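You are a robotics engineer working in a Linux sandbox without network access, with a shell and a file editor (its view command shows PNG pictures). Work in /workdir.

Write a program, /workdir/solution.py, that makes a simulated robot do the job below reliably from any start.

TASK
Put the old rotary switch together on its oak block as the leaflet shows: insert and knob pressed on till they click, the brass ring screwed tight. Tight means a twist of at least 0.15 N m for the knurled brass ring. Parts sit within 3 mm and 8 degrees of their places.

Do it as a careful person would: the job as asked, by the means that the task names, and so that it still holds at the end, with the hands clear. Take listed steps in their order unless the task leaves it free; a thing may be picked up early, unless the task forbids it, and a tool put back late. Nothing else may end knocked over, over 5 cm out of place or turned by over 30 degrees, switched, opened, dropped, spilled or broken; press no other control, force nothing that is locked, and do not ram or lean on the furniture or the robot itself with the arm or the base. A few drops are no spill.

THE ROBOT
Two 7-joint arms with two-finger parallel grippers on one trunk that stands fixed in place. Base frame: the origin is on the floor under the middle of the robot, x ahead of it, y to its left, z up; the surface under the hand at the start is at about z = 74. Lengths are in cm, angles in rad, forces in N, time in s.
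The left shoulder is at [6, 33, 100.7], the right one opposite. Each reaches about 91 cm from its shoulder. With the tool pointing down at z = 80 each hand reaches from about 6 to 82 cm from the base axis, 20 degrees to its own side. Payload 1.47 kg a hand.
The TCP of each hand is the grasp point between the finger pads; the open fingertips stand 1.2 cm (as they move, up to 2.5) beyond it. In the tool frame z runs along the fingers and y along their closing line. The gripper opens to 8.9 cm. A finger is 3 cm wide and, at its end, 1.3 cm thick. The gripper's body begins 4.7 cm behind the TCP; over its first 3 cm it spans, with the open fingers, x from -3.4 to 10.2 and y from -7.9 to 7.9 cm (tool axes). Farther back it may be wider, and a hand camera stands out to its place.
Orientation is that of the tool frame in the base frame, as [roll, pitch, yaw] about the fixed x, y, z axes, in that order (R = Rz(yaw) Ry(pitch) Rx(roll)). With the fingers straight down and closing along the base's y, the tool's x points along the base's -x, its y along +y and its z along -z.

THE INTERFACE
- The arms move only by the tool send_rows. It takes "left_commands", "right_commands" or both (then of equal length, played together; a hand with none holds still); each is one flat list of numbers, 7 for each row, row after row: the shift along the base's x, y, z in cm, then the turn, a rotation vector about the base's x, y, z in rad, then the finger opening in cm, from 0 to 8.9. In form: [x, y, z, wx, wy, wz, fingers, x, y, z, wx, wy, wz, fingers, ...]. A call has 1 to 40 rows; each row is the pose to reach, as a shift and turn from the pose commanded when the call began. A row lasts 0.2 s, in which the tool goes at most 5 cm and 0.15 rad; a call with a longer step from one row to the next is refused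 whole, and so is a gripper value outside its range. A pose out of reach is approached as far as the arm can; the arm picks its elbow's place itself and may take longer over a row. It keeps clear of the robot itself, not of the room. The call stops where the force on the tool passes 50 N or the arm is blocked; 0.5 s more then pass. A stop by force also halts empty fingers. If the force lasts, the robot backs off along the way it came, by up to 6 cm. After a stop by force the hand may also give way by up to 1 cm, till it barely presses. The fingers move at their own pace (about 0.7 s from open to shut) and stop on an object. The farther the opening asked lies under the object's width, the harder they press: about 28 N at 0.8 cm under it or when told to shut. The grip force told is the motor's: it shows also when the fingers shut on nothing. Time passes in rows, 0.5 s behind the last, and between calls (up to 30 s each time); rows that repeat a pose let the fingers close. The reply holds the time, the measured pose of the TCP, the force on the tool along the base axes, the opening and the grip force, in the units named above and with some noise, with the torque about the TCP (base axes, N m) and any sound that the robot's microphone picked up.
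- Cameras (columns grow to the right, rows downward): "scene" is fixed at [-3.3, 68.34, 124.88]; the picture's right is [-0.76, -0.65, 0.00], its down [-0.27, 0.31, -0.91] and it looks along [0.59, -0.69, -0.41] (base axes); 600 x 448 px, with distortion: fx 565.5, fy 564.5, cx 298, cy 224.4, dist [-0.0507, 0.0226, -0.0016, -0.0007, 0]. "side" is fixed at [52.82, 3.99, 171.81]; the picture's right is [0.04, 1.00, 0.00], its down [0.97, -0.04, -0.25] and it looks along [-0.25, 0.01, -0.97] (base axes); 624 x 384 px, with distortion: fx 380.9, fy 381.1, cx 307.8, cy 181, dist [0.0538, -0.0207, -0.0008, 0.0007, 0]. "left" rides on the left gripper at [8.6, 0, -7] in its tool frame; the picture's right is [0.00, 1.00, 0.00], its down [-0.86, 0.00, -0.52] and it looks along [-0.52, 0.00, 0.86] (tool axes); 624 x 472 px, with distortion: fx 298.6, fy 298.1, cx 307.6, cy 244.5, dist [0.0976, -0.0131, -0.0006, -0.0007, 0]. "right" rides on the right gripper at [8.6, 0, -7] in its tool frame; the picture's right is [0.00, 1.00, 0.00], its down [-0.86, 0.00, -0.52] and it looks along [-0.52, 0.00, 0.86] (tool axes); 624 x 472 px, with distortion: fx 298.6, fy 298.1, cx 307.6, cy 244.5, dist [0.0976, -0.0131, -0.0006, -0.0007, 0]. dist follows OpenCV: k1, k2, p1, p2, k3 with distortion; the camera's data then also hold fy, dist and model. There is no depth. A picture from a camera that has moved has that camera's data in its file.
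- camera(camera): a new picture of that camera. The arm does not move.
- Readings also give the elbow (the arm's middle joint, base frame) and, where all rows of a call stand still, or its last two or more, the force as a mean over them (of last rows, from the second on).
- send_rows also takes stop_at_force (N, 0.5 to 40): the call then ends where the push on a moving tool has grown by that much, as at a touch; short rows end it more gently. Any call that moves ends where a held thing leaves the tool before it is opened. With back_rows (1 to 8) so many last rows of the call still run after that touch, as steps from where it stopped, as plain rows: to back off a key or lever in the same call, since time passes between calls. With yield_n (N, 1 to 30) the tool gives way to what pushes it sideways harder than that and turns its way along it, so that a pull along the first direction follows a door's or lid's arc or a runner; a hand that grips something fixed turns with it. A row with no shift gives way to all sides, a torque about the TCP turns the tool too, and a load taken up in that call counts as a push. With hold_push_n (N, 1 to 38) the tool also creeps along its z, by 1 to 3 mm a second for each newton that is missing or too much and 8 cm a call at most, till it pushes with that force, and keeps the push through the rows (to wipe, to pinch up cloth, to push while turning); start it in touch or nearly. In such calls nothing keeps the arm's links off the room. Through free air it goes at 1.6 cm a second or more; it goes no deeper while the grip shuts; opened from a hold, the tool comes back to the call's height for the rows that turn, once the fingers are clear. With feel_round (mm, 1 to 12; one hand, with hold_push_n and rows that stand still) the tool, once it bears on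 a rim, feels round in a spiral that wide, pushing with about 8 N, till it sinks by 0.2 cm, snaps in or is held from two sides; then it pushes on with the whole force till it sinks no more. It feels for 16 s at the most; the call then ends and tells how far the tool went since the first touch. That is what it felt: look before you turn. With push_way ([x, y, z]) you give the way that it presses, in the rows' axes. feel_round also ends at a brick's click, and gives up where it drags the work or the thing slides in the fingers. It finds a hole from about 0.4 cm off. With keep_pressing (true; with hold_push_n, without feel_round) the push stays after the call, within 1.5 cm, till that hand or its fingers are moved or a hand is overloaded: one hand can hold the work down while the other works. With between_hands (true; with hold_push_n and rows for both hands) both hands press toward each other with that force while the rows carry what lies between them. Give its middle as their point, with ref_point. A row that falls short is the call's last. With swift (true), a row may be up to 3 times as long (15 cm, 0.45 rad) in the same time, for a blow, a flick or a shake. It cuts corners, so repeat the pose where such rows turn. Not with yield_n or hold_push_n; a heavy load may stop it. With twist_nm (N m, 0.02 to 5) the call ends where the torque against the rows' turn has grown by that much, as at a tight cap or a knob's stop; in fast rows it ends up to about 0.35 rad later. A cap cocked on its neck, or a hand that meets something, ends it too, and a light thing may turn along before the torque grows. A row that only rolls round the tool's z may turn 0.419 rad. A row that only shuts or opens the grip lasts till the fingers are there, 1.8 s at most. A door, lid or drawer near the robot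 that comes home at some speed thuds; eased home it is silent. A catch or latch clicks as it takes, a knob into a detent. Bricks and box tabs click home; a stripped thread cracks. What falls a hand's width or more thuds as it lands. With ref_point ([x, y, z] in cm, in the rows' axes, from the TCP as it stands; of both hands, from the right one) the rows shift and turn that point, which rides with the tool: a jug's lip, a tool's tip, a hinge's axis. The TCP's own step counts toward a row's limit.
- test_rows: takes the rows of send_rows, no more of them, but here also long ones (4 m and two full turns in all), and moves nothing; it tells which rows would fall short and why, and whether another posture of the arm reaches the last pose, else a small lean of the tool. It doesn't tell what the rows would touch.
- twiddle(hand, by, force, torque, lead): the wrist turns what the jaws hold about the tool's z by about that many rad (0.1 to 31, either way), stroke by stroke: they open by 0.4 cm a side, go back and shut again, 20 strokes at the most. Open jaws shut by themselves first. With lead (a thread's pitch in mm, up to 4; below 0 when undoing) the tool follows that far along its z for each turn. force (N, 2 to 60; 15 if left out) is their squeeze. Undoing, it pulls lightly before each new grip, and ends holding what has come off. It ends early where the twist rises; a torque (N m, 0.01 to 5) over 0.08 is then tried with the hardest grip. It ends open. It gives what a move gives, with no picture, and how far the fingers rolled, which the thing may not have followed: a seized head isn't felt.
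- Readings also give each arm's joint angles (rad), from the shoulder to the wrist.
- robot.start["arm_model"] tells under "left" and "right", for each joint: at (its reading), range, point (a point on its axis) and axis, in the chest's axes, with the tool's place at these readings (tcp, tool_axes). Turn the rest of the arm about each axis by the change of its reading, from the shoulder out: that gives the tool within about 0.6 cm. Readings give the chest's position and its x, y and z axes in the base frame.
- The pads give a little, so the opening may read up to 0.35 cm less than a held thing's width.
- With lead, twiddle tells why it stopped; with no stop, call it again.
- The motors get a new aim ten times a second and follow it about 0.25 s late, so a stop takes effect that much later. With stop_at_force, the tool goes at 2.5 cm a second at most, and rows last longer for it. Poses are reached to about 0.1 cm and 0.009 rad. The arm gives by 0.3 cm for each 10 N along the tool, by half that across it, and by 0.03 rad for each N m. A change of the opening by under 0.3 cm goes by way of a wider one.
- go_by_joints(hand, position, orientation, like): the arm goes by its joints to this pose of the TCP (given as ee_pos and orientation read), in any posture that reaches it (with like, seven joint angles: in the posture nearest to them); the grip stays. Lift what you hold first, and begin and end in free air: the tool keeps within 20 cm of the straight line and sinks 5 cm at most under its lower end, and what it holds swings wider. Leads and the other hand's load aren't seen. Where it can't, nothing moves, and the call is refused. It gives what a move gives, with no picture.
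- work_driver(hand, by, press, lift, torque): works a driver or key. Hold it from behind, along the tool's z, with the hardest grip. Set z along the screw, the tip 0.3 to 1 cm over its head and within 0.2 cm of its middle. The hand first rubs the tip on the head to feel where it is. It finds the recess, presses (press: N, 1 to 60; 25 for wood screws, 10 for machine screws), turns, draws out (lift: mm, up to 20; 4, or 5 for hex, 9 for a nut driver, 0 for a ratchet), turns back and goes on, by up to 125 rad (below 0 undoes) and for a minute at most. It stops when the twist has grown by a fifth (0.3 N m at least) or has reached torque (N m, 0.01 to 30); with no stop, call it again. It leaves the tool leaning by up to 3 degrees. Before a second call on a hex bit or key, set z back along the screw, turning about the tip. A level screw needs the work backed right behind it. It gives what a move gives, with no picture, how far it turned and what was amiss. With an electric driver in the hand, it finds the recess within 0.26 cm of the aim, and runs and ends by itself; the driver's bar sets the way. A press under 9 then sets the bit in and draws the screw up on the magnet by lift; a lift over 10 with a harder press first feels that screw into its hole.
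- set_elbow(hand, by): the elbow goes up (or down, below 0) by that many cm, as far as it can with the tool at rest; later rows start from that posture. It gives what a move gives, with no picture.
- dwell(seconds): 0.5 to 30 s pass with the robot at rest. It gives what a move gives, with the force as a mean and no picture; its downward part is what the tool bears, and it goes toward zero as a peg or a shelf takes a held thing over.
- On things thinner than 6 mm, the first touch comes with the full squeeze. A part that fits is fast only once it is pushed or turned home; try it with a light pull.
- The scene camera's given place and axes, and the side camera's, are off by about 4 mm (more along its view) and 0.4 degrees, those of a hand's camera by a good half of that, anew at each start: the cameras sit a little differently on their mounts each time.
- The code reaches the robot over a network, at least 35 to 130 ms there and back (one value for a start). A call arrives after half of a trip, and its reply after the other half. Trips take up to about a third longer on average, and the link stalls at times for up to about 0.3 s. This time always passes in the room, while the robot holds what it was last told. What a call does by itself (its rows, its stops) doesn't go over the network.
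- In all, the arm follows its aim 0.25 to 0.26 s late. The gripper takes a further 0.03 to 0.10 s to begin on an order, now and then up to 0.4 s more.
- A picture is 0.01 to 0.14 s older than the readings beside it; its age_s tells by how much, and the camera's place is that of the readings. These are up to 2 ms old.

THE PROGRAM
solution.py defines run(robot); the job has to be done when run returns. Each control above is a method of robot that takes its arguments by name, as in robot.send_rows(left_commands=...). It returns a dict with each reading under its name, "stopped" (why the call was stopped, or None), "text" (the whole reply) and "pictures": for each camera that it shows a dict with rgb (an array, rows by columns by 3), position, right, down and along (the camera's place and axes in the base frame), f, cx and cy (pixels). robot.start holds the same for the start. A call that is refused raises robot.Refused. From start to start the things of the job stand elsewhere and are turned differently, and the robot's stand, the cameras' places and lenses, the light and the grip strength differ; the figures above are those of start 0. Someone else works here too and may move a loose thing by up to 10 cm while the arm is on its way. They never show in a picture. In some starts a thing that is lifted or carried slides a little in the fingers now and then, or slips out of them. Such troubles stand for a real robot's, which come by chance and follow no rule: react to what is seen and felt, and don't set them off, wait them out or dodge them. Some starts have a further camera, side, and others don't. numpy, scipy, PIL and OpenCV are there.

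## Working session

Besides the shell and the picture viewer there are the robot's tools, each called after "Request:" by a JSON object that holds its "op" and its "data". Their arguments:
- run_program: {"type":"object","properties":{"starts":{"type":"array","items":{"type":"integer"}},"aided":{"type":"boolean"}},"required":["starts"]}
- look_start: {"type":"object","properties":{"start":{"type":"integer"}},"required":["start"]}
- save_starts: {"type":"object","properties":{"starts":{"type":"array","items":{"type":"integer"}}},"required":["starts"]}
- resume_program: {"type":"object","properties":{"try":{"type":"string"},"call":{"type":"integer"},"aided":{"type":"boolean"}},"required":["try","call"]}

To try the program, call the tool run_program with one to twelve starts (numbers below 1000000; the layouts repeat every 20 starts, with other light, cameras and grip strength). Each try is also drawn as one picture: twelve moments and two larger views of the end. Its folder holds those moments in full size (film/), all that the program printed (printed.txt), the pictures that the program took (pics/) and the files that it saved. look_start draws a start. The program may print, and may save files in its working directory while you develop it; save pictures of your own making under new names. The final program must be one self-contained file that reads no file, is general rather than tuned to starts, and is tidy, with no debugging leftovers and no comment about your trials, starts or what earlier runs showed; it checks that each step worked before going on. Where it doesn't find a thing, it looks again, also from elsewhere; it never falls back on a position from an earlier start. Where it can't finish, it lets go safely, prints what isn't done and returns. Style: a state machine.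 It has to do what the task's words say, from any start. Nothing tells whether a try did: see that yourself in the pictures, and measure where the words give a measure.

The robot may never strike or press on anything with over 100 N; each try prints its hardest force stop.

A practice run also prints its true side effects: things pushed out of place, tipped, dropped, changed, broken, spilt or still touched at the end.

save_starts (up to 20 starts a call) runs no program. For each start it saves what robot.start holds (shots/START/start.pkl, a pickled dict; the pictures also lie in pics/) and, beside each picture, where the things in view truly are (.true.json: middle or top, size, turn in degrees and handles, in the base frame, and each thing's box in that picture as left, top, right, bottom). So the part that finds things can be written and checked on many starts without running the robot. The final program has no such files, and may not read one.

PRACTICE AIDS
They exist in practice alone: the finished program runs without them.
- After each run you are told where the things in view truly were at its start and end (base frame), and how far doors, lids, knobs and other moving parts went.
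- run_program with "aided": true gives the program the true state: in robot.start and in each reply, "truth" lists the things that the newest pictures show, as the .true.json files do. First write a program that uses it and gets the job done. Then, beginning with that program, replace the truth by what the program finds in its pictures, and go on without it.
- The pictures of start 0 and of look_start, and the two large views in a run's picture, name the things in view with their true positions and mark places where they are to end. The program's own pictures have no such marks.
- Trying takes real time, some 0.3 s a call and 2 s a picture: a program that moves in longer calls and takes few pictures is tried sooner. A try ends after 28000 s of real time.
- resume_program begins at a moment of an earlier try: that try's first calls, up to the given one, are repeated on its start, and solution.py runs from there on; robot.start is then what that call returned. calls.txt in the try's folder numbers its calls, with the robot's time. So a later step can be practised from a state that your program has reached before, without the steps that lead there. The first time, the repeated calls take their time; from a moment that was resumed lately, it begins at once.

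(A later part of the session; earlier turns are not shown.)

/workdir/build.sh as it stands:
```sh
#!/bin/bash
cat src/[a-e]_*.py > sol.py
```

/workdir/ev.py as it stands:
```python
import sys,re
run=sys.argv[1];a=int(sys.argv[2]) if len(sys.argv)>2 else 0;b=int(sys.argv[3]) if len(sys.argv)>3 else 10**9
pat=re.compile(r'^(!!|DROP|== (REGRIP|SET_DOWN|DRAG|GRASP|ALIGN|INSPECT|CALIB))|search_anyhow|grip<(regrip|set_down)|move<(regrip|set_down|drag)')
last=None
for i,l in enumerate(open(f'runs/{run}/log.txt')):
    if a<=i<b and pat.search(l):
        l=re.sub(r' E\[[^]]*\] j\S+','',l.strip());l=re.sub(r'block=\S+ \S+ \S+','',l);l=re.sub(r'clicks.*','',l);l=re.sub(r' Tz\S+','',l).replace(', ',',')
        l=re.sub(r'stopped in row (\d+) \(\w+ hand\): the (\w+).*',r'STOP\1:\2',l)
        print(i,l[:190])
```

```bash
cd /workdir && ./build.sh && cp sol.py solution.py && ls runs | tail -30 && python ev.py 036_start120
```

```text
033_start18
033_start19
033_start3
033_start8
033_start9
034_start100
034_start101
034_start103
034_start108
034_start109
034_start110
034_start112
034_start115
034_start116
034_start117
034_start118
034_start119
035_start3
036_start120
036_start121
036_start123
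036_start128
036_start129
036_start130
036_start132
036_start135
036_start136
036_start137
036_start138
036_start139
22 == CALIBRATE insert 
42 == GRASP insert 
56 DROP insert free 1.25
65 !! insert: dropped on purpose
89 FIT search_anyhow insert 0.39 <[49.38,5.39,74.89] 5.3>
90 FIT search_anyhow insert 0.24 <[50.04,5.33,78.48] -3.1>
91 FIT search_anyhow insert 0.98 <[50.95,5.9,76.3] 20.3>
92 FIT search_anyhow insert 0.56 <[50.7,5.65,76.59] -147.1>
93 FIT search_anyhow insert 0.43 <[50.53,5.85,75.7] 24.8>
94 FIT search_anyhow insert 0.28 <[48.09,6.42,76.52] 141.5>
95 FIT search_anyhow insert 0.37 <[50.16,4.76,77.21] 6.7>
96 FIT search_anyhow insert 0.31 <[49.41,3.73,76.67] 101.7>
97 SEE search_anyhow insert True [0.98,0.56,0.43] <[50.95,5.9,76.3] 20.3>  err=[2.25,0.8,3.2]/-90
98 == GRASP insert 
100 == REGRIP insert 
101 [112] r grip<regrip [54.76,3.64,85.29] y152 F[0.8,1.6,0.6] o5.9 g0  insert=[48.7,5.1,73.1]/110/90
107 [128] r move<regrip [48.6,4.95,77.28] y23 F[0.2,-0.6,-0.5] o5.9 g0  insert=[48.7,5.1,73.1]/110/90 inhand=[1.87,0.11,3.74]
108 [129] r grip<regrip [48.6,4.95,77.3] y23 F[0.4,-0.9,0.3] o4.65 g27  insert=[48.7,5.1,73.0]/110/90 inhand=[1.93,0.11,3.85]
112 == SET_DOWN insert 
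120 [149] r move<set_down [49.88,0.02,79.12] y102 F[0.1,0.1,-0.5] o4.65 g28  insert=[50.0,-1.0,76.4]/-123/3 inhand=[-1.96,0.1,2.15]
121 [153] r move<set_down [50.08,0.03,76.66] y102 F[-0.4,0.3,0.4] o4.65 g28  insert=[50.2,-1.0,74.0]/-123/3 inhand=[-1.9,0.11,2.13] | STOP15:force
122 [154] r grip<set_down [50.08,0.03,76.67] y102 F[-1.0,-0.3,-0.3] o6.58 g0  insert=[50.2,-1.0,74.0]/-123/0 inhand=[-1.91,0.11,2.13]
144 FIT search_anyhow insert 0.9 <[50.19,-1.0,74.04] -2.8>
145 FIT search_anyhow insert 0.27 <[50.78,-1.16,78.65] 5.0>
146 FIT search_anyhow insert 0.9 <[50.19,-0.99,74.03] 110.3>
147 FIT search_anyhow insert 0.46 <[49.75,-0.9,75.19] -119.8>
148 FIT search_anyhow insert 0.47 <[51.23,-0.24,76.42] -177.9>
149 FIT search_anyhow insert 0.43 <[49.25,-1.93,76.49] 39.4>
150 FIT search_anyhow insert 0.44 <[50.72,-1.63,76.46] 76.6>
151 FIT search_anyhow insert 0.44 <[51.23,-0.98,76.81] 135.3>
152 SEE search_anyhow insert True [0.9,0.9,0.47] <[50.19,-0.99,74.0] 110.3>  err=[-0.01,0.01,0.0]/53
153 == GRASP insert 
159 == REGRIP insert 
160 [200] r grip<regrip [50.23,-0.97,87.97] y55 F[0.8,-0.1,-0.4] o5.82 g0  insert=[50.2,-1.0,74.0]/-123/0
163 [211] r move<regrip [50.11,-1.0,76.74] y-119 F[0.6,-0.5,0.7] o5.82 g0  insert=[50.2,-1.0,74.0]/-123/0 inhand=[0.04,0.08,2.74]
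164 [212] r grip<regrip [50.13,-1.01,76.78] y-119 F[-0.4,-0.8,-0.7] o4.61 g28  insert=[50.2,-1.0,74.0]/-123/0 inhand=[0.04,0.05,2.78]
168 == SET_DOWN insert 
171 [223] r move<set_down [34.07,-11.83,79.25] y102 F[0.5,0.1,-1.0] o4.61 g28  insert=[34.1,-11.9,76.5]/99/0 inhand=[0.07,-0.02,2.75]
172 [227] r move<set_down [33.99,-12.05,76.76] y102 F[0.9,-0.8,0.5] o4.61 g28  insert=[34.0,-12.1,74.0]/99/0 inhand=[0.05,-0.0,2.76] | STOP15:force
173 [228] r grip<set_down [33.99,-12.05,76.76] y102 F[0.2,0.4,-0.9] o6.59 g0  insert=[34.0,-12.1,74.0]/99/0 inhand=[0.05,-0.0,2.76]
192 FIT search_anyhow insert 0.89 <[33.97,-12.09,74.04] 3.0>
193 FIT search_anyhow insert 0.29 <[34.66,-12.33,78.57] -10.5>
194 FIT search_anyhow insert 0.91 <[33.97,-12.09,74.04] -126.5>
195 FIT search_anyhow insert 0.45 <[33.69,-11.64,75.26] -179.3>
196 FIT search_anyhow insert 0.44 <[32.99,-13.03,76.48] 98.4>
197 FIT search_anyhow insert 0.51 <[35.02,-11.34,76.33] -179.4>
198 FIT search_anyhow insert 0.52 <[34.65,-12.59,76.39] -85.8>
199 FIT search_anyhow insert 0.5 <[35.1,-12.07,76.46] 153.0>
200 SEE search_anyhow insert True [0.91,0.89,0.51] <[33.97,-12.09,74.0] -126.5>  err=[-0.03,0.01,0.0]/-46
201 == GRASP insert 
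219 == ALIGN insert 
245 == INSPECT insert 
251 == GRASP cover 
266 DROP cover free 0.93
274 !! cover: dropped on purpose
297 FIT search_anyhow cover 0.67 <[41.14,-4.81,74.75] 3.6>
298 FIT search_anyhow cover 0.96 <[41.1,-5.0,76.72] -4.4>
299 FIT search_anyhow cover 0.64 <[41.12,-4.81,74.81] -110.9>
300 FIT search_anyhow cover 0.63 <[40.59,-4.75,77.75] 167.7>
301 FIT search_anyhow cover 0.61 <[41.29,-5.2,75.31] -136.3>
302 FIT search_anyhow cover 0.54 <[40.75,-4.41,77.7] 178.6>
303 FIT search_anyhow cover 0.96 <[41.1,-5.0,76.72] -4.4>
304 FIT search_anyhow cover 0.56 <[40.7,-5.3,77.5] 67.3>
305 SEE search_anyhow cover True [0.9,0.9,0.67] <[41.1,-5.0,76.72] -4.4>  err=[0.0,0.0,2.72]/-36
306 == GRASP cover 
308 == REGRIP cover 
309 [377] r grip<regrip [45.73,-7.1,85.33] y150 F[-1.1,0.6,0.8] o6.6 g0  cover=[41.1,-5.0,74.0]/32/180
314 [389] r move<regrip [42.42,-3.4,77.4] y-125 F[-0.4,0.4,0.3] o6.6 g0  cover=[41.1,-5.0,74.0]/32/180 inhand=[0.98,-0.16,3.86]
315 [391] r grip<regrip [42.42,-3.4,77.4] y-125 F[-0.3,-0.5,-0.1] o5.31 g28  cover=[41.2,-5.1,74.0]/33/180 inhand=[0.97,-0.02,3.87]
319 == SET_DOWN cover 
326 [406] r move<set_down [50.08,-4.07,81.48] y-72 F[-0.5,-0.4,-0.2] o5.31 g27  cover=[49.2,-1.4,77.4]/-37/54 inhand=[-3.55,-0.02,3.46]
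327 [410] r move<set_down [49.95,-3.95,78.77] y-72 F[0.2,0.8,-0.6] o5.31 g28  cover=[49.0,-1.3,74.7]/-38/54 inhand=[-3.54,-0.08,3.46]
328 [411] r grip<set_down [49.95,-3.95,78.78] y-72 F[0.4,0.1,-0.4] o7.31 g0  cover=[46.3,5.4,74.0]/79/180
349 FIT search_anyhow cover 0.65 <[46.28,5.63,74.77] -0.6>
350 FIT search_anyhow cover 0.97 <[46.22,5.39,76.71] -0.4>
351 FIT search_anyhow cover 0.61 <[46.43,5.07,75.55] 62.6>
352 FIT search_anyhow cover 0.6 <[46.23,5.74,74.91] -104.9>
353 FIT search_anyhow cover 0.56 <[45.73,5.74,77.74] -83.5>
354 FIT search_anyhow cover 0.58 <[45.65,5.28,77.65] 12.5>
355 FIT search_anyhow cover 0.4 <[45.24,5.19,76.92] 14.4>
356 FIT search_anyhow cover 0.6 <[46.24,5.83,77.7] 24.9>
357 SEE search_anyhow cover True [0.9,0.65,0.61] <[46.22,5.39,76.71] -0.4>  err=[-0.08,-0.01,2.71]/-79
358 == GRASP cover 
360 == REGRIP cover 
361 [447] r grip<regrip [50.92,3.64,85.38] y155 F[0.3,0.1,0.5] o6.61 g0  cover=[46.3,5.4,74.0]/79/180
367 [460] r move<regrip [46.12,6.12,78.65] y-79 F[-0.2,-0.3,0.4] o6.61 g0  cover=[46.3,5.4,74.0]/79/180 inhand=[3.18,0.04,3.48]
368 [462] r grip<regrip [46.12,6.13,78.67] y-79 F[0.7,-0.8,-0.3] o5.34 g28  cover=[46.2,5.4,74.0]/79/180 inhand=[3.2,-0.07,3.48]
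372 == SET_DOWN cover 
379 [477] r move<set_down [50.08,-4.04,81.54] y-72 F[-0.5,-0.7,-0.5] o5.34 g28  cover=[49.1,-1.2,79.7]/-41/48 inhand=[-1.31,-0.06,3.27]
380 [481] r move<set_down [50.02,-3.99,78.66] y-72 F[-0.2,-0.1,-0.3] o5.34 g28  cover=[49.1,-1.2,76.8]/-41/48 inhand=[-1.34,-0.01,3.21]
381 [482] r grip<set_down [50.02,-3.99,78.67] y-72 F[-0.4,-0.7,0.0] o7.27 g0  cover=[47.8,5.3,74.0]/58/180
402 FIT search_anyhow cover 0.65 <[47.86,5.5,74.74] -5.9>
403 FIT search_anyhow cover 0.96 <[47.78,5.26,76.7] -0.2>
404 FIT search_anyhow cover 0.63 <[47.78,5.62,74.86] -102.0>
405 FIT search_anyhow cover 0.55 <[47.24,5.66,77.66] -84.5>
406 FIT search_anyhow cover 0.54 <[47.27,5.13,77.74] -153.7>
407 FIT search_anyhow cover 0.61 <[47.93,5.11,75.1] 129.4>
408 FIT search_anyhow cover 0.56 <[47.69,5.87,77.76] 176.9>
409 FIT search_anyhow cover 0.53 <[48.29,5.05,75.7] 88.8>
410 SEE search_anyhow cover True [0.9,0.65,0.63] <[47.78,5.26,76.7] -0.2>  err=[-0.02,-0.04,2.7]/-58
411 == GRASP cover 
413 == REGRIP cover 
414 [519] r grip<regrip [52.2,3.58,85.24] y154 F[-0.4,-0.6,0.5] o6.6 g0  cover=[47.8,5.3,74.0]/58/180
420 [533] r move<regrip [47.52,6.0,78.7] y-74 F[-0.6,-0.1,-0.1] o6.6 g0  cover=[47.8,5.3,74.0]/58/180 inhand=[3.22,0.07,3.51]
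421 [535] r grip<regrip [47.52,6.0,78.72] y-73 F[0.0,0.8,1.0] o5.22 g28  cover=[47.7,5.2,74.0]/58/180 inhand=[3.19,-0.06,3.58]
425 == SET_DOWN cover 
432 [549] r move<set_down [49.98,-4.07,81.63] y-72 F[0.9,0.1,0.3] o5.22 g27  cover=[49.0,-1.2,79.5]/-13/49 inhand=[-1.58,-0.05,3.35]
433 [553] r move<set_down [50.0,-4.04,78.66] y-72 F[0.5,0.6,0.0] o5.22 g28  cover=[49.1,-1.1,76.6]/-13/49 inhand=[-1.5,0.05,3.38]
434 [555] r grip<set_down [50.0,-4.04,78.66] y-72 F[-0.8,-0.4,0.3] o7.25 g0  cover=[48.0,3.6,74.0]/66/180
455 FIT search_anyhow cover 0.61 <[47.95,3.7,74.8] 11.6>
456 FIT search_anyhow cover 0.95 <[47.93,3.54,76.7] 3.2>
457 FIT search_anyhow cover 0.64 <[47.93,3.7,74.81] 54.8>
458 FIT search_anyhow cover 0.62 <[47.46,3.81,77.75] 94.7>
459 FIT search_anyhow cover 0.54 <[47.39,3.41,77.72] -144.4>
460 FIT search_anyhow cover 0.59 <[48.15,3.14,75.71] 118.6>
461 FIT search_anyhow cover 0.57 <[47.76,4.13,77.69] -164.5>
462 FIT search_anyhow cover 0.4 <[47.0,3.3,76.88] 170.3>
463 SEE search_anyhow cover True [0.91,0.62,0.59] <[47.93,3.54,76.7] 3.2>  err=[-0.07,-0.06,2.7]/-63
464 == GRASP cover 
466 == REGRIP cover 
467 [591] r grip<regrip [52.9,1.62,85.36] y152 F[0.1,0.3,0.3] o6.58 g0  cover=[48.0,3.6,74.0]/66/180
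472 [602] r move<regrip [48.42,2.97,78.64] y132 F[1.1,-0.4,-0.3] o6.58 g0  cover=[48.0,3.6,74.0]/66/180 inhand=[3.16,-0.12,3.48]
473 [604] r grip<regrip [48.43,2.97,78.67] y132 F[-0.6,-0.1,0.1] o5.39 g28  cover=[47.9,3.5,74.0]/66/180 inhand=[3.18,0.03,3.5]
477 == SET_DOWN cover 
485 [623] r move<set_down [50.06,-4.02,81.63] y-72 F[0.3,-0.2,0.4] o5.39 g28  cover=[49.2,-1.1,79.7]/-178/49 inhand=[-1.38,0.07,3.33]
486 [627] r move<set_down [50.0,-3.98,78.59] y-72 F[0.3,-0.4,0.4] o5.39 g28  cover=[49.1,-1.1,76.7]/-178/49 inhand=[-1.34,0.02,3.3]
487 [628] r grip<set_down [50.0,-3.98,78.6] y-72 F[0.2,0.1,0.6] o7.4 g0  cover=[46.4,6.7,74.0]/-138/180
508 FIT search_anyhow cover 0.66 <[46.37,6.92,74.76] 0.3>
509 FIT search_anyhow cover 0.96 <[46.34,6.68,76.72] 5.7>
510 FIT search_anyhow cover 0.6 <[46.32,7.03,74.83] -109.4>
511 FIT search_anyhow cover 0.63 <[46.51,6.59,75.07] -14.8>
512 FIT search_anyhow cover 0.96 <[46.34,6.68,76.72] 5.7>
513 FIT search_anyhow cover 0.63 <[46.12,6.58,75.06] 14.6>
514 FIT search_anyhow cover 0.57 <[45.69,6.95,77.65] -36.0>
515 FIT search_anyhow cover 0.56 <[45.87,7.28,77.57] -38.9>
516 SEE search_anyhow cover True [0.89,0.89,0.66] <[46.34,6.68,76.72] 5.7>  err=[-0.06,-0.02,2.72]/-36
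517 == GRASP cover 
519 == REGRIP cover 
520 [666] r grip<regrip [51.1,5.37,85.22] y156 F[-0.4,-0.5,0.4] o6.58 g0  cover=[46.4,6.7,74.0]/-138/180
526 [679] r move<regrip [46.18,7.5,78.65] y-73 F[-0.5,0.3,0.4] o6.58 g0  cover=[46.4,6.7,74.0]/-138/180 inhand=[3.13,-0.01,3.54]
527 [680] r grip<regrip [46.19,7.51,78.67] y-73 F[-0.5,-0.8,-1.4] o5.37 g28  cover=[46.4,6.7,74.0]/-138/180 inhand=[3.14,-0.02,3.56]
531 == SET_DOWN cover 
538 [697] r move<set_down [49.97,-4.11,81.49] y-72 F[0.4,0.4,0.1] o5.37 g28  cover=[49.1,-1.2,79.5]/-180/48 inhand=[-1.44,0.06,3.33]
539 [701] r move<set_down [50.0,-3.94,78.74] y-72 F[0.7,0.5,-0.3] o5.37 g28  cover=[49.1,-1.1,76.8]/-180/48 inhand=[-1.41,-0.0,3.27]
540 [703] r grip<set_down [50.0,-3.94,78.74] y-72 F[-1.6,0.0,-0.1] o7.38 g0  cover=[50.0,3.4,74.0]/-26/179
561 FIT search_anyhow cover 0.64 <[50.11,3.66,74.74] 4.9>
562 FIT search_anyhow cover 0.97 <[50.11,3.44,76.72] -0.5>
563 FIT search_anyhow cover 0.6 <[50.11,3.64,74.8] -171.9>
564 FIT search_anyhow cover 0.56 <[49.56,3.86,77.7] 119.1>
565 FIT search_anyhow cover 0.55 <[49.35,3.48,77.43] 31.8>
566 FIT search_anyhow cover 0.59 <[50.44,3.11,75.64] 57.5>
567 FIT search_anyhow cover 0.55 <[50.1,4.03,77.93] 35.6>
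568 FIT search_anyhow cover 0.55 <[50.19,3.04,75.65] 86.6>
569 SEE search_anyhow cover True [0.91,0.59,0.56] <[50.11,3.44,76.72] -0.5>  err=[0.01,-0.06,2.72]/25
570 == GRASP cover 
572 == REGRIP cover 
573 [738] r grip<regrip [55.5,1.71,85.29] y151 F[0.2,0.1,0.2] o6.54 g0  cover=[50.1,3.5,74.0]/-26/180
579 [753] r move<regrip [49.78,5.29,77.3] y-79 F[0.4,-0.5,0.6] o6.54 g0  cover=[50.1,3.5,74.0]/-26/180 inhand=[1.1,-0.0,3.6]
580 [754] r grip<regrip [49.78,5.29,77.32] y-79 F[0.1,0.9,0.8] o5.38 g28  cover=[50.1,3.5,74.0]/-27/180 inhand=[1.12,-0.01,3.62]
584 == SET_DOWN cover 
591 [769] r move<set_down [49.85,-4.1,81.67] y-72 F[0.1,-0.2,0.0] o5.38 g28  cover=[49.0,-1.5,77.5]/42/54 inhand=[-3.64,-0.01,3.4]
592 [773] r move<set_down [50.09,-3.95,78.63] y-72 F[0.1,-0.5,0.2] o5.38 g28  cover=[49.3,-1.4,74.5]/42/54 inhand=[-3.62,0.03,3.33]
593 [774] r grip<set_down [50.1,-3.95,78.63] y-72 F[0.1,-0.9,0.6] o7.34 g0  cover=[46.7,4.3,74.0]/-27/180
614 FIT search_anyhow cover 0.63 <[46.74,4.58,74.81] -2.9>
615 FIT search_anyhow cover 0.96 <[46.68,4.31,76.72] 3.9>
616 FIT search_anyhow cover 0.61 <[46.82,4.29,74.94] -98.4>
617 FIT search_anyhow cover 0.6 <[46.44,4.63,74.98] 160.4>
618 FIT search_anyhow cover 0.6 <[46.83,3.92,75.68] 168.1>
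619 FIT search_anyhow cover 0.96 <[46.68,4.31,76.72] 3.9>
620 FIT search_anyhow cover 0.59 <[46.23,4.56,77.73] -77.7>
621 FIT search_anyhow cover 0.53 <[46.15,4.26,77.78] 103.8>
622 SEE search_anyhow cover True [0.89,0.89,0.63] <[46.68,4.31,76.72] 3.9>  err=[-0.02,0.01,2.72]/31
623 == GRASP cover 
625 == REGRIP cover 
626 [810] r grip<regrip [50.93,2.55,85.25] y154 F[0.4,0.5,-0.9] o6.58 g0  cover=[46.7,4.3,74.0]/-27/180
632 [825] r move<regrip [46.42,6.18,77.19] y-79 F[-0.6,-0.3,0.3] o6.58 g0  cover=[46.7,4.3,74.0]/-27/180 inhand=[0.95,-0.08,3.59]
633 [827] r grip<regrip [46.47,6.24,77.34] y-79 F[0.7,0.1,3.1] o5.31 g27  cover=[46.8,4.4,74.0]/-27/180 inhand=[1.09,-0.01,3.67]
637 == SET_DOWN cover 
644 [842] r move<set_down [49.89,-3.86,81.53] y-72 F[-0.1,0.6,-0.3] o5.31 g28  cover=[49.1,-1.2,77.3]/42/54 inhand=[-3.69,0.06,3.46]
645 [846] r move<set_down [50.03,-4.12,78.67] y-72 F[0.4,0.2,-0.2] o5.31 g28  cover=[49.2,-1.5,74.5]/43/54 inhand=[-3.64,0.01,3.42]
646 [847] r grip<set_down [50.04,-4.12,78.67] y-72 F[0.0,-0.3,-0.1] o7.31 g0  cover=[46.9,5.5,74.0]/-10/180
667 FIT search_anyhow cover 0.6 <[46.89,5.61,74.81] 13.0>
668 FIT search_anyhow cover 0.96 <[46.86,5.43,76.7] 1.2>
669 FIT search_anyhow cover 0.6 <[46.9,5.75,74.93] 159.8>
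670 FIT search_anyhow cover 0.57 <[46.33,5.75,77.71] -0.0>
671 FIT search_anyhow cover 0.63 <[47.06,5.12,75.49] -153.2>
672 FIT search_anyhow cover 0.52 <[46.33,5.28,77.72] -148.1>
673 FIT search_anyhow cover 0.96 <[46.86,5.43,76.7] 1.2>
674 FIT search_anyhow cover 0.6 <[46.76,5.94,77.88] 30.3>
675 SEE search_anyhow cover True [0.9,0.9,0.63] <[46.86,5.43,76.7] 1.2>  err=[-0.04,-0.07,2.7]/11
676 == GRASP cover 
678 == REGRIP cover 
679 [884] r grip<regrip [51.24,3.75,85.19] y155 F[-0.3,0.5,-1.1] o6.6 g0  cover=[46.9,5.5,74.0]/-10/180
684 [894] r move<regrip [47.49,4.93,78.58] y137 F[0.0,-1.2,0.3] o6.6 g0  cover=[46.9,5.5,74.0]/-10/180 inhand=[3.07,-0.02,3.5]
685 [896] r grip<regrip [47.5,4.93,78.6] y137 F[0.8,0.0,-0.8] o5.4 g28  cover=[46.9,5.5,74.0]/-10/180 inhand=[3.08,-0.01,3.51]
689 == SET_DOWN cover 
697 [915] r move<set_down [49.98,-3.84,81.61] y-72 F[-0.3,0.2,-0.4] o5.4 g28  cover=[49.1,-1.0,79.5]/-115/49 inhand=[-1.57,0.04,3.29]
698 [919] r move<set_down [50.08,-3.92,78.71] y-72 F[-0.1,0.8,-0.2] o5.4 g28  cover=[49.2,-1.1,76.6]/-115/49 inhand=[-1.58,0.04,3.27]
699 [920] r grip<set_down [50.08,-3.92,78.71] y-72 F[-0.4,0.3,0.0] o7.42 g0  cover=[45.4,3.4,73.9]/163/177
< truncated lines 230-236 >
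...nyhow cover 0.65 <[45.74,3.6,75.22] -10.8>
727 FIT search_anyhow cover 0.52 <[45.26,4.09,77.81] 141.1>
728 SEE search_anyhow cover True [0.9,0.9,0.65] <[45.29,3.51,76.6] 2.1>  err=[-0.11,0.01,2.6]/19
729 == GRASP cover 
731 == REGRIP cover 
732 [956] r grip<regrip [50.33,1.86,85.27] y154 F[1.0,0.3,0.3] o6.61 g0  cover=[45.4,3.5,74.0]/163/180
737 [967] r move<regrip [46.41,2.6,77.51] y143 F[-0.4,0.4,-0.9] o6.61 g0  cover=[45.4,3.5,74.0]/163/180 inhand=[1.58,-0.12,3.41]
738 [968] r grip<regrip [46.42,2.59,77.52] y143 F[-0.7,0.1,0.1] o5.34 g28  cover=[45.3,3.4,74.0]/162/180 inhand=[1.57,0.02,3.44]
742 == SET_DOWN cover 
750 [986] r move<set_down [49.94,-3.84,81.58] y-72 F[0.3,-0.2,-0.3] o5.28 g28  cover=[49.2,-1.4,78.2]/78/54 inhand=[-2.89,0.05,3.09]
751 [990] r move<set_down [50.01,-4.0,78.68] y-72 F[0.6,0.5,1.0] o5.28 g28  cover=[49.2,-1.6,75.3]/77/54 inhand=[-2.9,-0.05,3.07]
752 [991] r grip<set_down [50.02,-4.0,78.69] y-72 F[0.0,0.1,0.5] o7.31 g0  cover=[46.3,5.4,74.0]/-37/180
773 FIT search_anyhow cover 0.6 <[45.9,5.64,74.66] 12.8>
774 FIT search_anyhow cover 0.95 <[46.23,5.39,76.67] -3.0>
775 FIT search_anyhow cover 0.63 <[46.21,5.75,74.8] -120.9>
776 FIT search_anyhow cover 0.57 <[46.4,5.08,75.51] -7.6>
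777 FIT search_anyhow cover 0.59 <[45.65,5.59,77.63] 110.7>
778 FIT search_anyhow cover 0.58 <[45.92,6.0,77.69] 67.9>
779 FIT search_anyhow cover 0.49 <[46.69,5.85,77.49] 9.6>
780 FIT search_anyhow cover 0.57 <[46.59,5.6,75.36] -2.9>
781 SEE search_anyhow cover True [0.91,0.63,0.6] <[46.23,5.39,76.67] -3.0>  err=[-0.07,-0.01,2.67]/34
782 == GRASP cover 
784 == REGRIP cover 
785 [1028] r grip<regrip [51.04,3.76,85.24] y155 F[0.3,-0.1,-0.4] o6.62 g0  cover=[46.3,5.4,74.0]/-37/180
791 [1041] r move<regrip [46.01,6.27,78.62] y-79 F[-0.5,-0.2,-0.5] o6.62 g0  cover=[46.3,5.4,74.0]/-37/180 inhand=[3.06,0.15,3.58]
792 [1043] r grip<regrip [46.01,6.28,78.64] y-79 F[0.5,0.3,0.2] o5.24 g28  cover=[46.2,5.4,74.0]/-37/180 inhand=[3.08,0.05,3.58]
796 == SET_DOWN cover 
803 [1058] r move<set_down [49.9,-4.06,81.58] y-72 F[-0.9,-1.2,-1.0] o5.24 g28  cover=[48.9,-1.1,79.4]/54/48 inhand=[-1.6,-0.05,3.46]
804 [1062] r move<set_down [49.97,-3.98,78.68] y-72 F[0.6,-0.8,-0.8] o5.24 g28  cover=[49.0,-1.0,76.5]/54/48 inhand=[-1.6,-0.01,3.47]
805 [1063] r grip<set_down [49.98,-3.98,78.68] y-72 F[0.7,1.3,0.4] o7.26 g0  cover=[46.0,8.5,74.0]/-26/180
826 FIT search_anyhow cover 0.64 <[45.95,8.7,74.75] -2.5>
827 FIT search_anyhow cover 0.96 <[45.95,8.46,76.71] 0.6>
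828 FIT search_anyhow cover 0.59 <[45.91,8.8,74.85] -117.5>
829 FIT search_anyhow cover 0.63 <[46.14,8.28,75.24] 114.0>
830 FIT search_anyhow cover 0.63 <[45.17,8.63,77.47] -169.5>
831 FIT search_anyhow cover 0.58 <[45.5,9.02,77.59] -149.3>
832 FIT search_anyhow cover 0.4 <[46.41,9.03,76.45] -168.4>
833 FIT search_anyhow cover 0.44 <[45.17,8.18,77.2] -3.2>
834 SEE search_anyhow cover True [0.9,0.64,0.63] <[45.95,8.46,76.71] 0.6>  err=[-0.05,-0.04,2.71]/27
835 == GRASP cover 
837 == REGRIP cover 
838 [1101] r grip<regrip [50.98,7.16,85.29] y157 F[-0.5,0.3,0.8] o6.58 g0  cover=[46.0,8.5,74.0]/-26/180
843 [1112] r move<regrip [47.37,7.19,77.34] y138 F[-0.4,0.6,-0.6] o6.58 g0  cover=[46.0,8.5,74.0]/-26/180 inhand=[1.06,-0.03,3.69]
844 [1113] r grip<regrip [47.43,7.16,77.36] y138 F[0.0,-0.4,-0.6] o5.25 g27  cover=[46.0,8.4,74.0]/-26/180 inhand=[1.09,0.03,3.7]
848 == SET_DOWN cover 
856 [1132] r move<set_down [50.02,-4.02,81.74] y-72 F[0.2,0.2,-0.7] o5.25 g28  cover=[49.2,-1.4,77.9]/-99/54 inhand=[-3.31,0.04,3.36]
857 [1136] r move<set_down [50.03,-4.0,78.7] y-72 F[-0.3,0.0,0.1] o5.25 g27  cover=[49.2,-1.4,74.9]/-99/54 inhand=[-3.27,0.03,3.34]
858 [1137] r grip<set_down [50.03,-4.0,78.71] y-72 F[0.1,-0.6,0.3] o7.25 g0  cover=[46.3,5.3,74.0]/131/180
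879 FIT search_anyhow cover 0.62 <[46.33,5.49,74.77] -0.6>
880 FIT search_anyhow cover 0.96 <[46.29,5.21,76.71] 3.2>
881 FIT search_anyhow cover 0.65 <[46.26,5.56,74.93] -95.5>
882 FIT search_anyhow cover 0.58 <[46.47,4.89,75.56] 57.4>
883 FIT search_anyhow cover 0.59 <[45.77,5.51,77.71] 159.3>
884 FIT search_anyhow cover 0.56 <[45.7,5.14,77.7] 143.4>
885 FIT search_anyhow cover 0.96 <[46.29,5.21,76.71] 3.2>
886 FIT search_anyhow cover 0.64 <[46.03,5.17,74.93] 24.2>
887 SEE search_anyhow cover True [0.91,0.91,0.65] <[46.29,5.21,76.71] 3.2>  err=[-0.01,-0.09,2.71]/52
888 == GRASP cover 
890 == REGRIP cover 
891 [1172] r grip<regrip [51.06,3.61,85.33] y155 F[0.3,0.5,0.0] o6.61 g0  cover=[46.3,5.3,74.0]/131/180
897 [1186] r move<regrip [46.12,6.03,78.71] y-79 F[-0.4,0.5,-0.2] o6.61 g0  cover=[46.3,5.3,74.0]/131/180 inhand=[3.22,0.04,3.52]
898 [1187] r grip<regrip [46.12,6.04,78.75] y-79 F[-0.2,0.2,0.1] o5.43 g28  cover=[46.3,5.2,74.0]/131/180 inhand=[3.18,0.01,3.63]
902 == SET_DOWN cover 
909 [1204] r move<set_down [50.02,-3.85,81.62] y-72 F[0.5,-0.3,0.3] o5.43 g28  cover=[49.1,-0.9,79.6]/-114/49 inhand=[-1.46,0.02,3.39]
910 [1208] r move<set_down [49.97,-4.09,78.64] y-72 F[-0.1,-0.4,0.0] o5.43 g28  cover=[49.0,-1.1,76.6]/-114/49 inhand=[-1.47,-0.01,3.45]
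911 [1210] r grip<set_down [50.0,-4.14,78.66] y-72 F[0.2,0.4,-0.2] o7.41 g0  cover=[46.0,7.2,74.0]/142/180
932 FIT search_anyhow cover 0.62 <[45.81,7.08,74.9] 8.3>
933 FIT search_anyhow cover 0.96 <[46.02,7.13,76.73] 0.1>
934 FIT search_anyhow cover 0.62 <[45.99,7.51,74.88] -93.6>
935 FIT search_anyhow cover 0.63 <[46.24,6.81,75.55] -136.1>
936 FIT search_anyhow cover 0.6 <[45.53,7.66,77.66] -102.4>
937 FIT search_anyhow cover 0.96 <[46.02,7.13,76.73] 0.1>
938 FIT search_anyhow cover 0.59 <[45.43,7.13,77.78] 100.3>
939 FIT search_anyhow cover 0.64 <[45.8,7.09,75.03] -64.2>
940 SEE search_anyhow cover True [0.91,0.91,0.64] <[46.02,7.13,76.73] 0.1>  err=[0.02,-0.07,2.73]/38
941 == GRASP cover 
943 == REGRIP cover 
944 [1247] r grip<regrip [50.33,5.53,85.3] y157 F[0.2,-0.6,-0.2] o6.6 g0  cover=[46.0,7.2,74.0]/142/180
950 [1260] r move<regrip [45.78,7.66,78.5] y-74 F[1.6,0.1,0.8] o6.6 g0  cover=[46.0,7.2,74.0]/142/180 inhand=[3.21,0.09,3.19]
951 [1262] r grip<regrip [45.79,7.68,78.52] y-74 F[0.4,-1.5,2.8] o5.36 g28  cover=[46.0,7.1,74.0]/142/180 inhand=[3.15,0.05,3.29]
955 == SET_DOWN cover 
962 [1278] r move<set_down [50.01,-4.18,81.72] y-72 F[-0.2,0.0,-0.5] o5.36 g28  cover=[49.2,-1.5,79.7]/-120/49 inhand=[-1.51,0.04,3.1]
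963 [1282] r move<set_down [49.95,-3.91,78.55] y-72 F[-1.1,-0.2,0.3] o5.36 g27  cover=[49.1,-1.3,76.5]/-120/49 inhand=[-1.55,-0.02,3.06]
964 [1284] r grip<set_down [49.95,-3.91,78.55] y-72 F[-0.5,-0.7,-0.3] o7.33 g0  cover=[49.3,6.4,73.8]/172/174
985 FIT search_anyhow cover 0.62 <[49.0,6.32,74.55] 0.1>
986 FIT search_anyhow cover 0.95 <[49.1,6.18,76.68] 4.6>
987 FIT search_anyhow cover 0.56 <[48.55,6.53,77.69] -112.7>
988 FIT search_anyhow cover 0.46 <[49.15,6.78,77.69] -100.5>
989 FIT search_anyhow cover 0.48 <[48.23,6.13,77.48] -84.8>
990 FIT search_anyhow cover 0.37 <[48.51,5.6,77.04] -175.6>
991 FIT search_anyhow cover 0.45 <[49.63,6.64,76.27] -40.7>
992 FIT search_anyhow cover 0.55 <[49.43,5.88,75.63] 64.5>
993 SEE search_anyhow cover True [0.9,0.62,0.56] <[49.1,6.18,76.68] 4.6>  err=[0.0,-0.02,2.68]/19
994 == GRASP cover 
996 == REGRIP cover 
997 [1320] r grip<regrip [54.09,4.53,85.32] y153 F[-0.8,0.3,-0.6] o6.58 g0  cover=[49.1,6.2,74.0]/166/180
1003 [1334] r move<regrip [48.87,7.02,78.68] y-68 F[-0.6,0.7,-0.4] o6.58 g0  cover=[49.1,6.2,74.0]/166/180 inhand=[3.15,-0.07,3.56]
1004 [1335] r grip<regrip [48.85,7.0,78.73] y-68 F[1.0,0.2,-0.6] o5.34 g27  cover=[49.2,6.2,74.0]/166/180 inhand=[3.16,0.04,3.62]
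1008 == SET_DOWN cover 
1015 [1350] r move<set_down [49.88,-3.8,81.69] y-72 F[-0.4,-0.4,-0.5] o5.34 g28  cover=[49.0,-0.8,79.6]/-136/48 inhand=[-1.52,0.08,3.44]
1016 [1354] r move<set_down [50.16,-4.1,78.63] y-72 F[-0.4,0.0,0.2] o5.34 g27  cover=[49.2,-1.1,76.5]/-136/48 inhand=[-1.56,0.01,3.47]
1017 [1355] r grip<set_down [50.16,-4.1,78.63] y-72 F[0.1,0.4,-0.3] o7.32 g0  cover=[46.3,3.8,73.8]/-125/175
1038 FIT search_anyhow cover 0.65 <[46.48,3.97,74.78] 12.7>
1039 FIT search_anyhow cover 0.91 <[46.33,3.75,76.7] 0.9>
1040 FIT search_anyhow cover 0.6 <[46.39,3.99,74.81] -142.2>
1041 FIT search_anyhow cover 0.64 <[46.6,3.59,75.13] 123.7>
1042 FIT search_anyhow cover 0.57 <[45.8,4.11,77.67] 1.2>
1043 FIT search_anyhow cover 0.91 <[46.33,3.75,76.7] 0.9>
1044 FIT search_anyhow cover 0.52 <[45.76,3.71,77.58] 5.9>
1045 FIT search_anyhow cover 0.63 <[46.79,3.77,75.44] -25.8>
1046 SEE search_anyhow cover True [0.9,0.9,0.65] <[46.33,3.75,76.7] 0.9>  err=[-0.07,-0.05,2.7]/-54
1047 == GRASP cover 
1049 == REGRIP cover 
1050 [1391] r grip<regrip [51.29,2.22,85.25] y154 F[0.3,-1.3,-0.3] o6.62 g0  cover=[46.4,3.8,74.0]/-125/180
1055 [1402] r move<regrip [47.58,2.92,77.41] y143 F[0.3,-0.3,-0.6] o6.62 g0  cover=[46.4,3.8,74.0]/-125/180 inhand=[1.43,-0.0,3.43]
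1056 [1403] r grip<regrip [47.59,2.92,77.43] y143 F[0.2,-0.8,-0.2] o5.39 g28  cover=[46.4,3.8,74.0]/-125/180 inhand=[1.44,0.0,3.45]
1060 == SET_DOWN cover 
1068 [1422] r move<set_down [49.89,-3.92,81.71] y-72 F[-0.4,0.7,-1.1] o5.39 g28  cover=[49.1,-1.5,78.7]/16/54 inhand=[-2.53,-0.01,3.02]
1069 [1426] r move<set_down [49.98,-4.0,78.57] y-72 F[-0.7,-0.5,0.2] o5.39 g28  cover=[49.2,-1.5,75.5]/16/54 inhand=[-2.58,0.02,3.1]
1070 [1427] r grip<set_down [49.98,-4.0,78.58] y-72 F[0.1,0.0,0.2] o7.4 g0  cover=[47.7,5.9,74.0]/27/180
1091 FIT search_anyhow cover 0.66 <[47.74,6.02,74.77] 4.3>
1092 FIT search_anyhow cover 0.95 <[47.7,5.8,76.73] 3.1>
1093 FIT search_anyhow cover 0.64 <[47.7,6.15,74.85] 153.0>
1094 FIT search_anyhow cover 0.64 <[47.93,5.49,75.54] -19.1>
1095 FIT search_anyhow cover 0.56 <[47.17,6.17,77.72] 109.5>
1096 FIT search_anyhow cover 0.52 <[47.55,6.45,77.78] 10.8>
1097 FIT search_anyhow cover 0.5 <[46.87,5.92,77.3] -157.6>
1098 FIT search_anyhow cover 0.95 <[47.7,5.8,76.73] 3.1>
1099 SEE search_anyhow cover True [0.91,0.91,0.66] <[47.7,5.8,76.73] 3.1>  err=[0.0,-0.1,2.73]/-24
1100 == GRASP cover 
1102 == REGRIP cover 
1103 [1465] r grip<regrip [52.89,4.23,85.16] y154 F[-0.3,-0.7,-0.5] o6.59 g0  cover=[47.7,5.9,74.0]/27/180
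1108 [1476] r move<regrip [48.92,4.39,77.27] y132 F[0.4,0.8,0.2] o6.59 g0  cover=[47.7,5.9,74.0]/27/180 inhand=[1.01,-0.1,3.67]
1109 [1478] r grip<regrip [48.93,4.39,77.3] y132 F[-0.3,0.3,0.4] o5.2 g28  cover=[47.7,5.8,74.0]/27/180 inhand=[1.07,-0.03,3.64]
1113 == SET_DOWN cover 
1121 [1497] r move<set_down [49.99,-3.87,81.56] y-72 F[-0.2,-0.2,-0.2] o5.2 g28  cover=[49.2,-1.3,77.7]/-153/54 inhand=[-3.34,0.03,3.31]
1122 [1501] r move<set_down [50.04,-4.11,78.7] y-72 F[-0.4,-0.2,0.8] o5.2 g28  cover=[49.2,-1.5,74.9]/-153/54 inhand=[-3.27,-0.01,3.35]
1123 [1502] r grip<set_down [50.03,-4.11,78.7] y-72 F[-0.1,0.8,-0.5] o7.25 g0  cover=[46.6,5.0,74.0]/-175/180
1144 FIT search_anyhow cover 0.65 <[46.58,5.18,74.77] 2.3>
1145 FIT search_anyhow cover 0.97 <[46.57,4.99,76.73] 1.9>
1146 FIT search_anyhow cover 0.62 <[46.56,5.32,74.89] 142.2>
1147 FIT search_anyhow cover 0.62 <[46.75,4.64,75.52] -40.3>
1148 FIT search_anyhow cover 0.61 <[46.05,5.25,77.72] 9.2>
1149 FIT search_anyhow cover 0.58 <[46.55,5.51,77.99] -157.0>
1150 FIT search_anyhow cover 0.6 <[46.93,5.17,75.56] -143.9>
1151 FIT search_anyhow cover 0.97 <[46.57,4.99,76.73] 1.9>
1152 SEE search_anyhow cover True [0.9,0.9,0.65] <[46.57,4.99,76.73] 1.9>  err=[-0.03,-0.01,2.73]/-3
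1153 == GRASP cover 
1155 == REGRIP cover 
1156 [1539] r grip<regrip [51.4,3.56,85.27] y154 F[-0.7,-0.5,0.9] o6.61 g0  cover=[46.6,5.0,74.0]/-175/180
1161 [1550] r move<regrip [48.05,3.77,77.31] y138 F[1.3,-0.4,-0.4] o6.61 g0  cover=[46.6,5.0,74.0]/-175/180 inhand=[1.04,0.05,3.67]
1162 [1551] r grip<regrip [48.05,3.76,77.33] y138 F[0.0,-0.2,0.7] o5.26 g28  cover=[46.6,5.1,74.0]/-175/180 inhand=[1.0,-0.03,3.74]
1166 == SET_DOWN cover 
1174 [1570] r move<set_down [50.09,-4.0,81.43] y-72 F[0.0,0.0,0.4] o5.26 g27  cover=[49.2,-1.4,77.1]/46/54 inhand=[-3.79,-0.04,3.46]
1175 [1574] r move<set_down [49.96,-4.0,78.73] y-72 F[-0.4,0.0,0.1] o5.26 g28  cover=[49.1,-1.4,74.4]/46/54 inhand=[-3.79,-0.02,3.45]
1176 [1575] r grip<set_down [49.95,-3.96,78.65] y-72 F[-0.1,0.6,0.0] o7.24 g0  cover=[46.7,6.5,74.0]/-5/180
1197 FIT search_anyhow cover 0.61 <[46.69,6.67,74.79] 1.3>
1198 FIT search_anyhow cover 0.96 <[46.65,6.45,76.7] 1.7>
1199 FIT search_anyhow cover 0.64 <[46.61,6.8,74.93] -123.5>
1200 FIT search_anyhow cover 0.63 <[46.88,6.14,75.5] -33.0>
1201 FIT search_anyhow cover 0.96 <[46.65,6.45,76.7] 1.7>
1202 FIT search_anyhow cover 0.55 <[46.16,6.83,77.75] -92.0>
1203 FIT search_anyhow cover 0.59 <[46.6,7.01,77.92] -100.4>
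1204 FIT search_anyhow cover 0.57 <[46.09,6.38,77.71] 168.1>
1205 SEE search_anyhow cover True [0.92,0.92,0.64] <[46.65,6.45,76.7] 1.7>  err=[-0.05,-0.05,2.7]/7
1206 == GRASP cover 
1208 == REGRIP cover 
1209 [1611] r grip<regrip [51.57,4.79,85.29] y155 F[1.1,-0.7,0.3] o6.6 g0  cover=[46.7,6.5,74.0]/-5/180
1214 [1621] r move<regrip [47.27,5.89,78.66] y138 F[0.4,-0.1,0.0] o6.6 g0  cover=[46.7,6.5,74.0]/-5/180 inhand=[3.14,-0.06,3.54]
1215 [1623] r grip<regrip [47.27,5.89,78.68] y138 F[0.7,0.5,-1.1] o5.33 g27  cover=[46.7,6.5,74.0]/-4/180 inhand=[3.16,-0.06,3.55]
1219 == SET_DOWN cover 
1227 [1641] r move<set_down [49.95,-4.06,81.65] y-72 F[0.5,0.7,0.0] o5.33 g28  cover=[49.0,-1.2,79.5]/-122/48 inhand=[-1.61,-0.03,3.34]
1228 [1645] r move<set_down [49.98,-3.89,78.67] y-72 F[0.4,0.0,-0.8] o5.33 g28  cover=[49.0,-1.0,76.5]/-122/48 inhand=[-1.62,-0.06,3.38]
1229 [1647] r grip<set_down [49.98,-3.89,78.67] y-72 F[-0.6,0.1,0.6] o7.26 g0  cover=[49.2,3.6,73.8]/88/174
1250 FIT search_anyhow cover 0.66 <[49.25,3.77,74.76] -1.6>
1251 FIT search_anyhow cover 0.97 <[49.19,3.6,76.71] 0.9>
1252 FIT search_anyhow cover 0.64 <[49.24,3.88,74.97] -95.2>
1253 FIT search_anyhow cover 0.55 <[48.61,3.98,77.69] -94.5>
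1254 FIT search_anyhow cover 0.61 <[49.31,3.23,75.53] -156.2>
1255 FIT search_anyhow cover 0.56 <[48.65,3.55,77.84] 7.2>
1256 FIT search_anyhow cover 0.56 <[48.96,4.25,77.6] 151.9>
1257 FIT search_anyhow cover 0.97 <[49.19,3.6,76.71] 0.9>
1258 SEE search_anyhow cover True [0.9,0.9,0.66] <[49.19,3.6,76.71] 0.9>  err=[-0.01,-0.0,2.71]/-87
1259 == GRASP cover 
1261 == REGRIP cover 
1262 [1684] r grip<regrip [53.73,1.75,85.35] y152 F[-0.3,0.2,0.6] o6.61 g0  cover=[49.2,3.6,74.0]/88/180
1269 [1699] r move<regrip [48.75,5.49,77.32] y-79 F[0.2,0.3,0.0] o6.55 g0  cover=[49.2,3.6,74.0]/88/180 inhand=[1.03,0.08,3.7]
1270 [1701] r grip<regrip [48.74,5.49,77.32] y-79 F[-0.2,0.0,0.1] o5.23 g28  cover=[49.1,3.6,74.0]/88/180 inhand=[1.04,-0.01,3.69]
1274 == SET_DOWN cover 
1281 [1716] r move<set_down [50.01,-3.98,81.71] y-72 F[0.7,0.4,-0.2] o5.23 g27  cover=[49.2,-1.3,77.9]/-50/54 inhand=[-3.27,0.06,3.41]
1282 [1720] r move<set_down [50.09,-3.96,78.65] y-72 F[-0.5,0.5,0.8] o5.23 g28  cover=[49.3,-1.3,74.8]/-50/54 inhand=[-3.32,0.07,3.39]
1283 [1721] r grip<set_down [50.08,-3.96,78.66] y-72 F[0.1,0.2,0.0] o7.22 g0  cover=[47.0,5.4,74.0]/100/180
1294 !! Not done: cover,ring,screw,knob,check
1295 !! sounds {'heard': 2,'thud': 1,'snap': 1} real 2016 sim 1735.4 pics 129
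```

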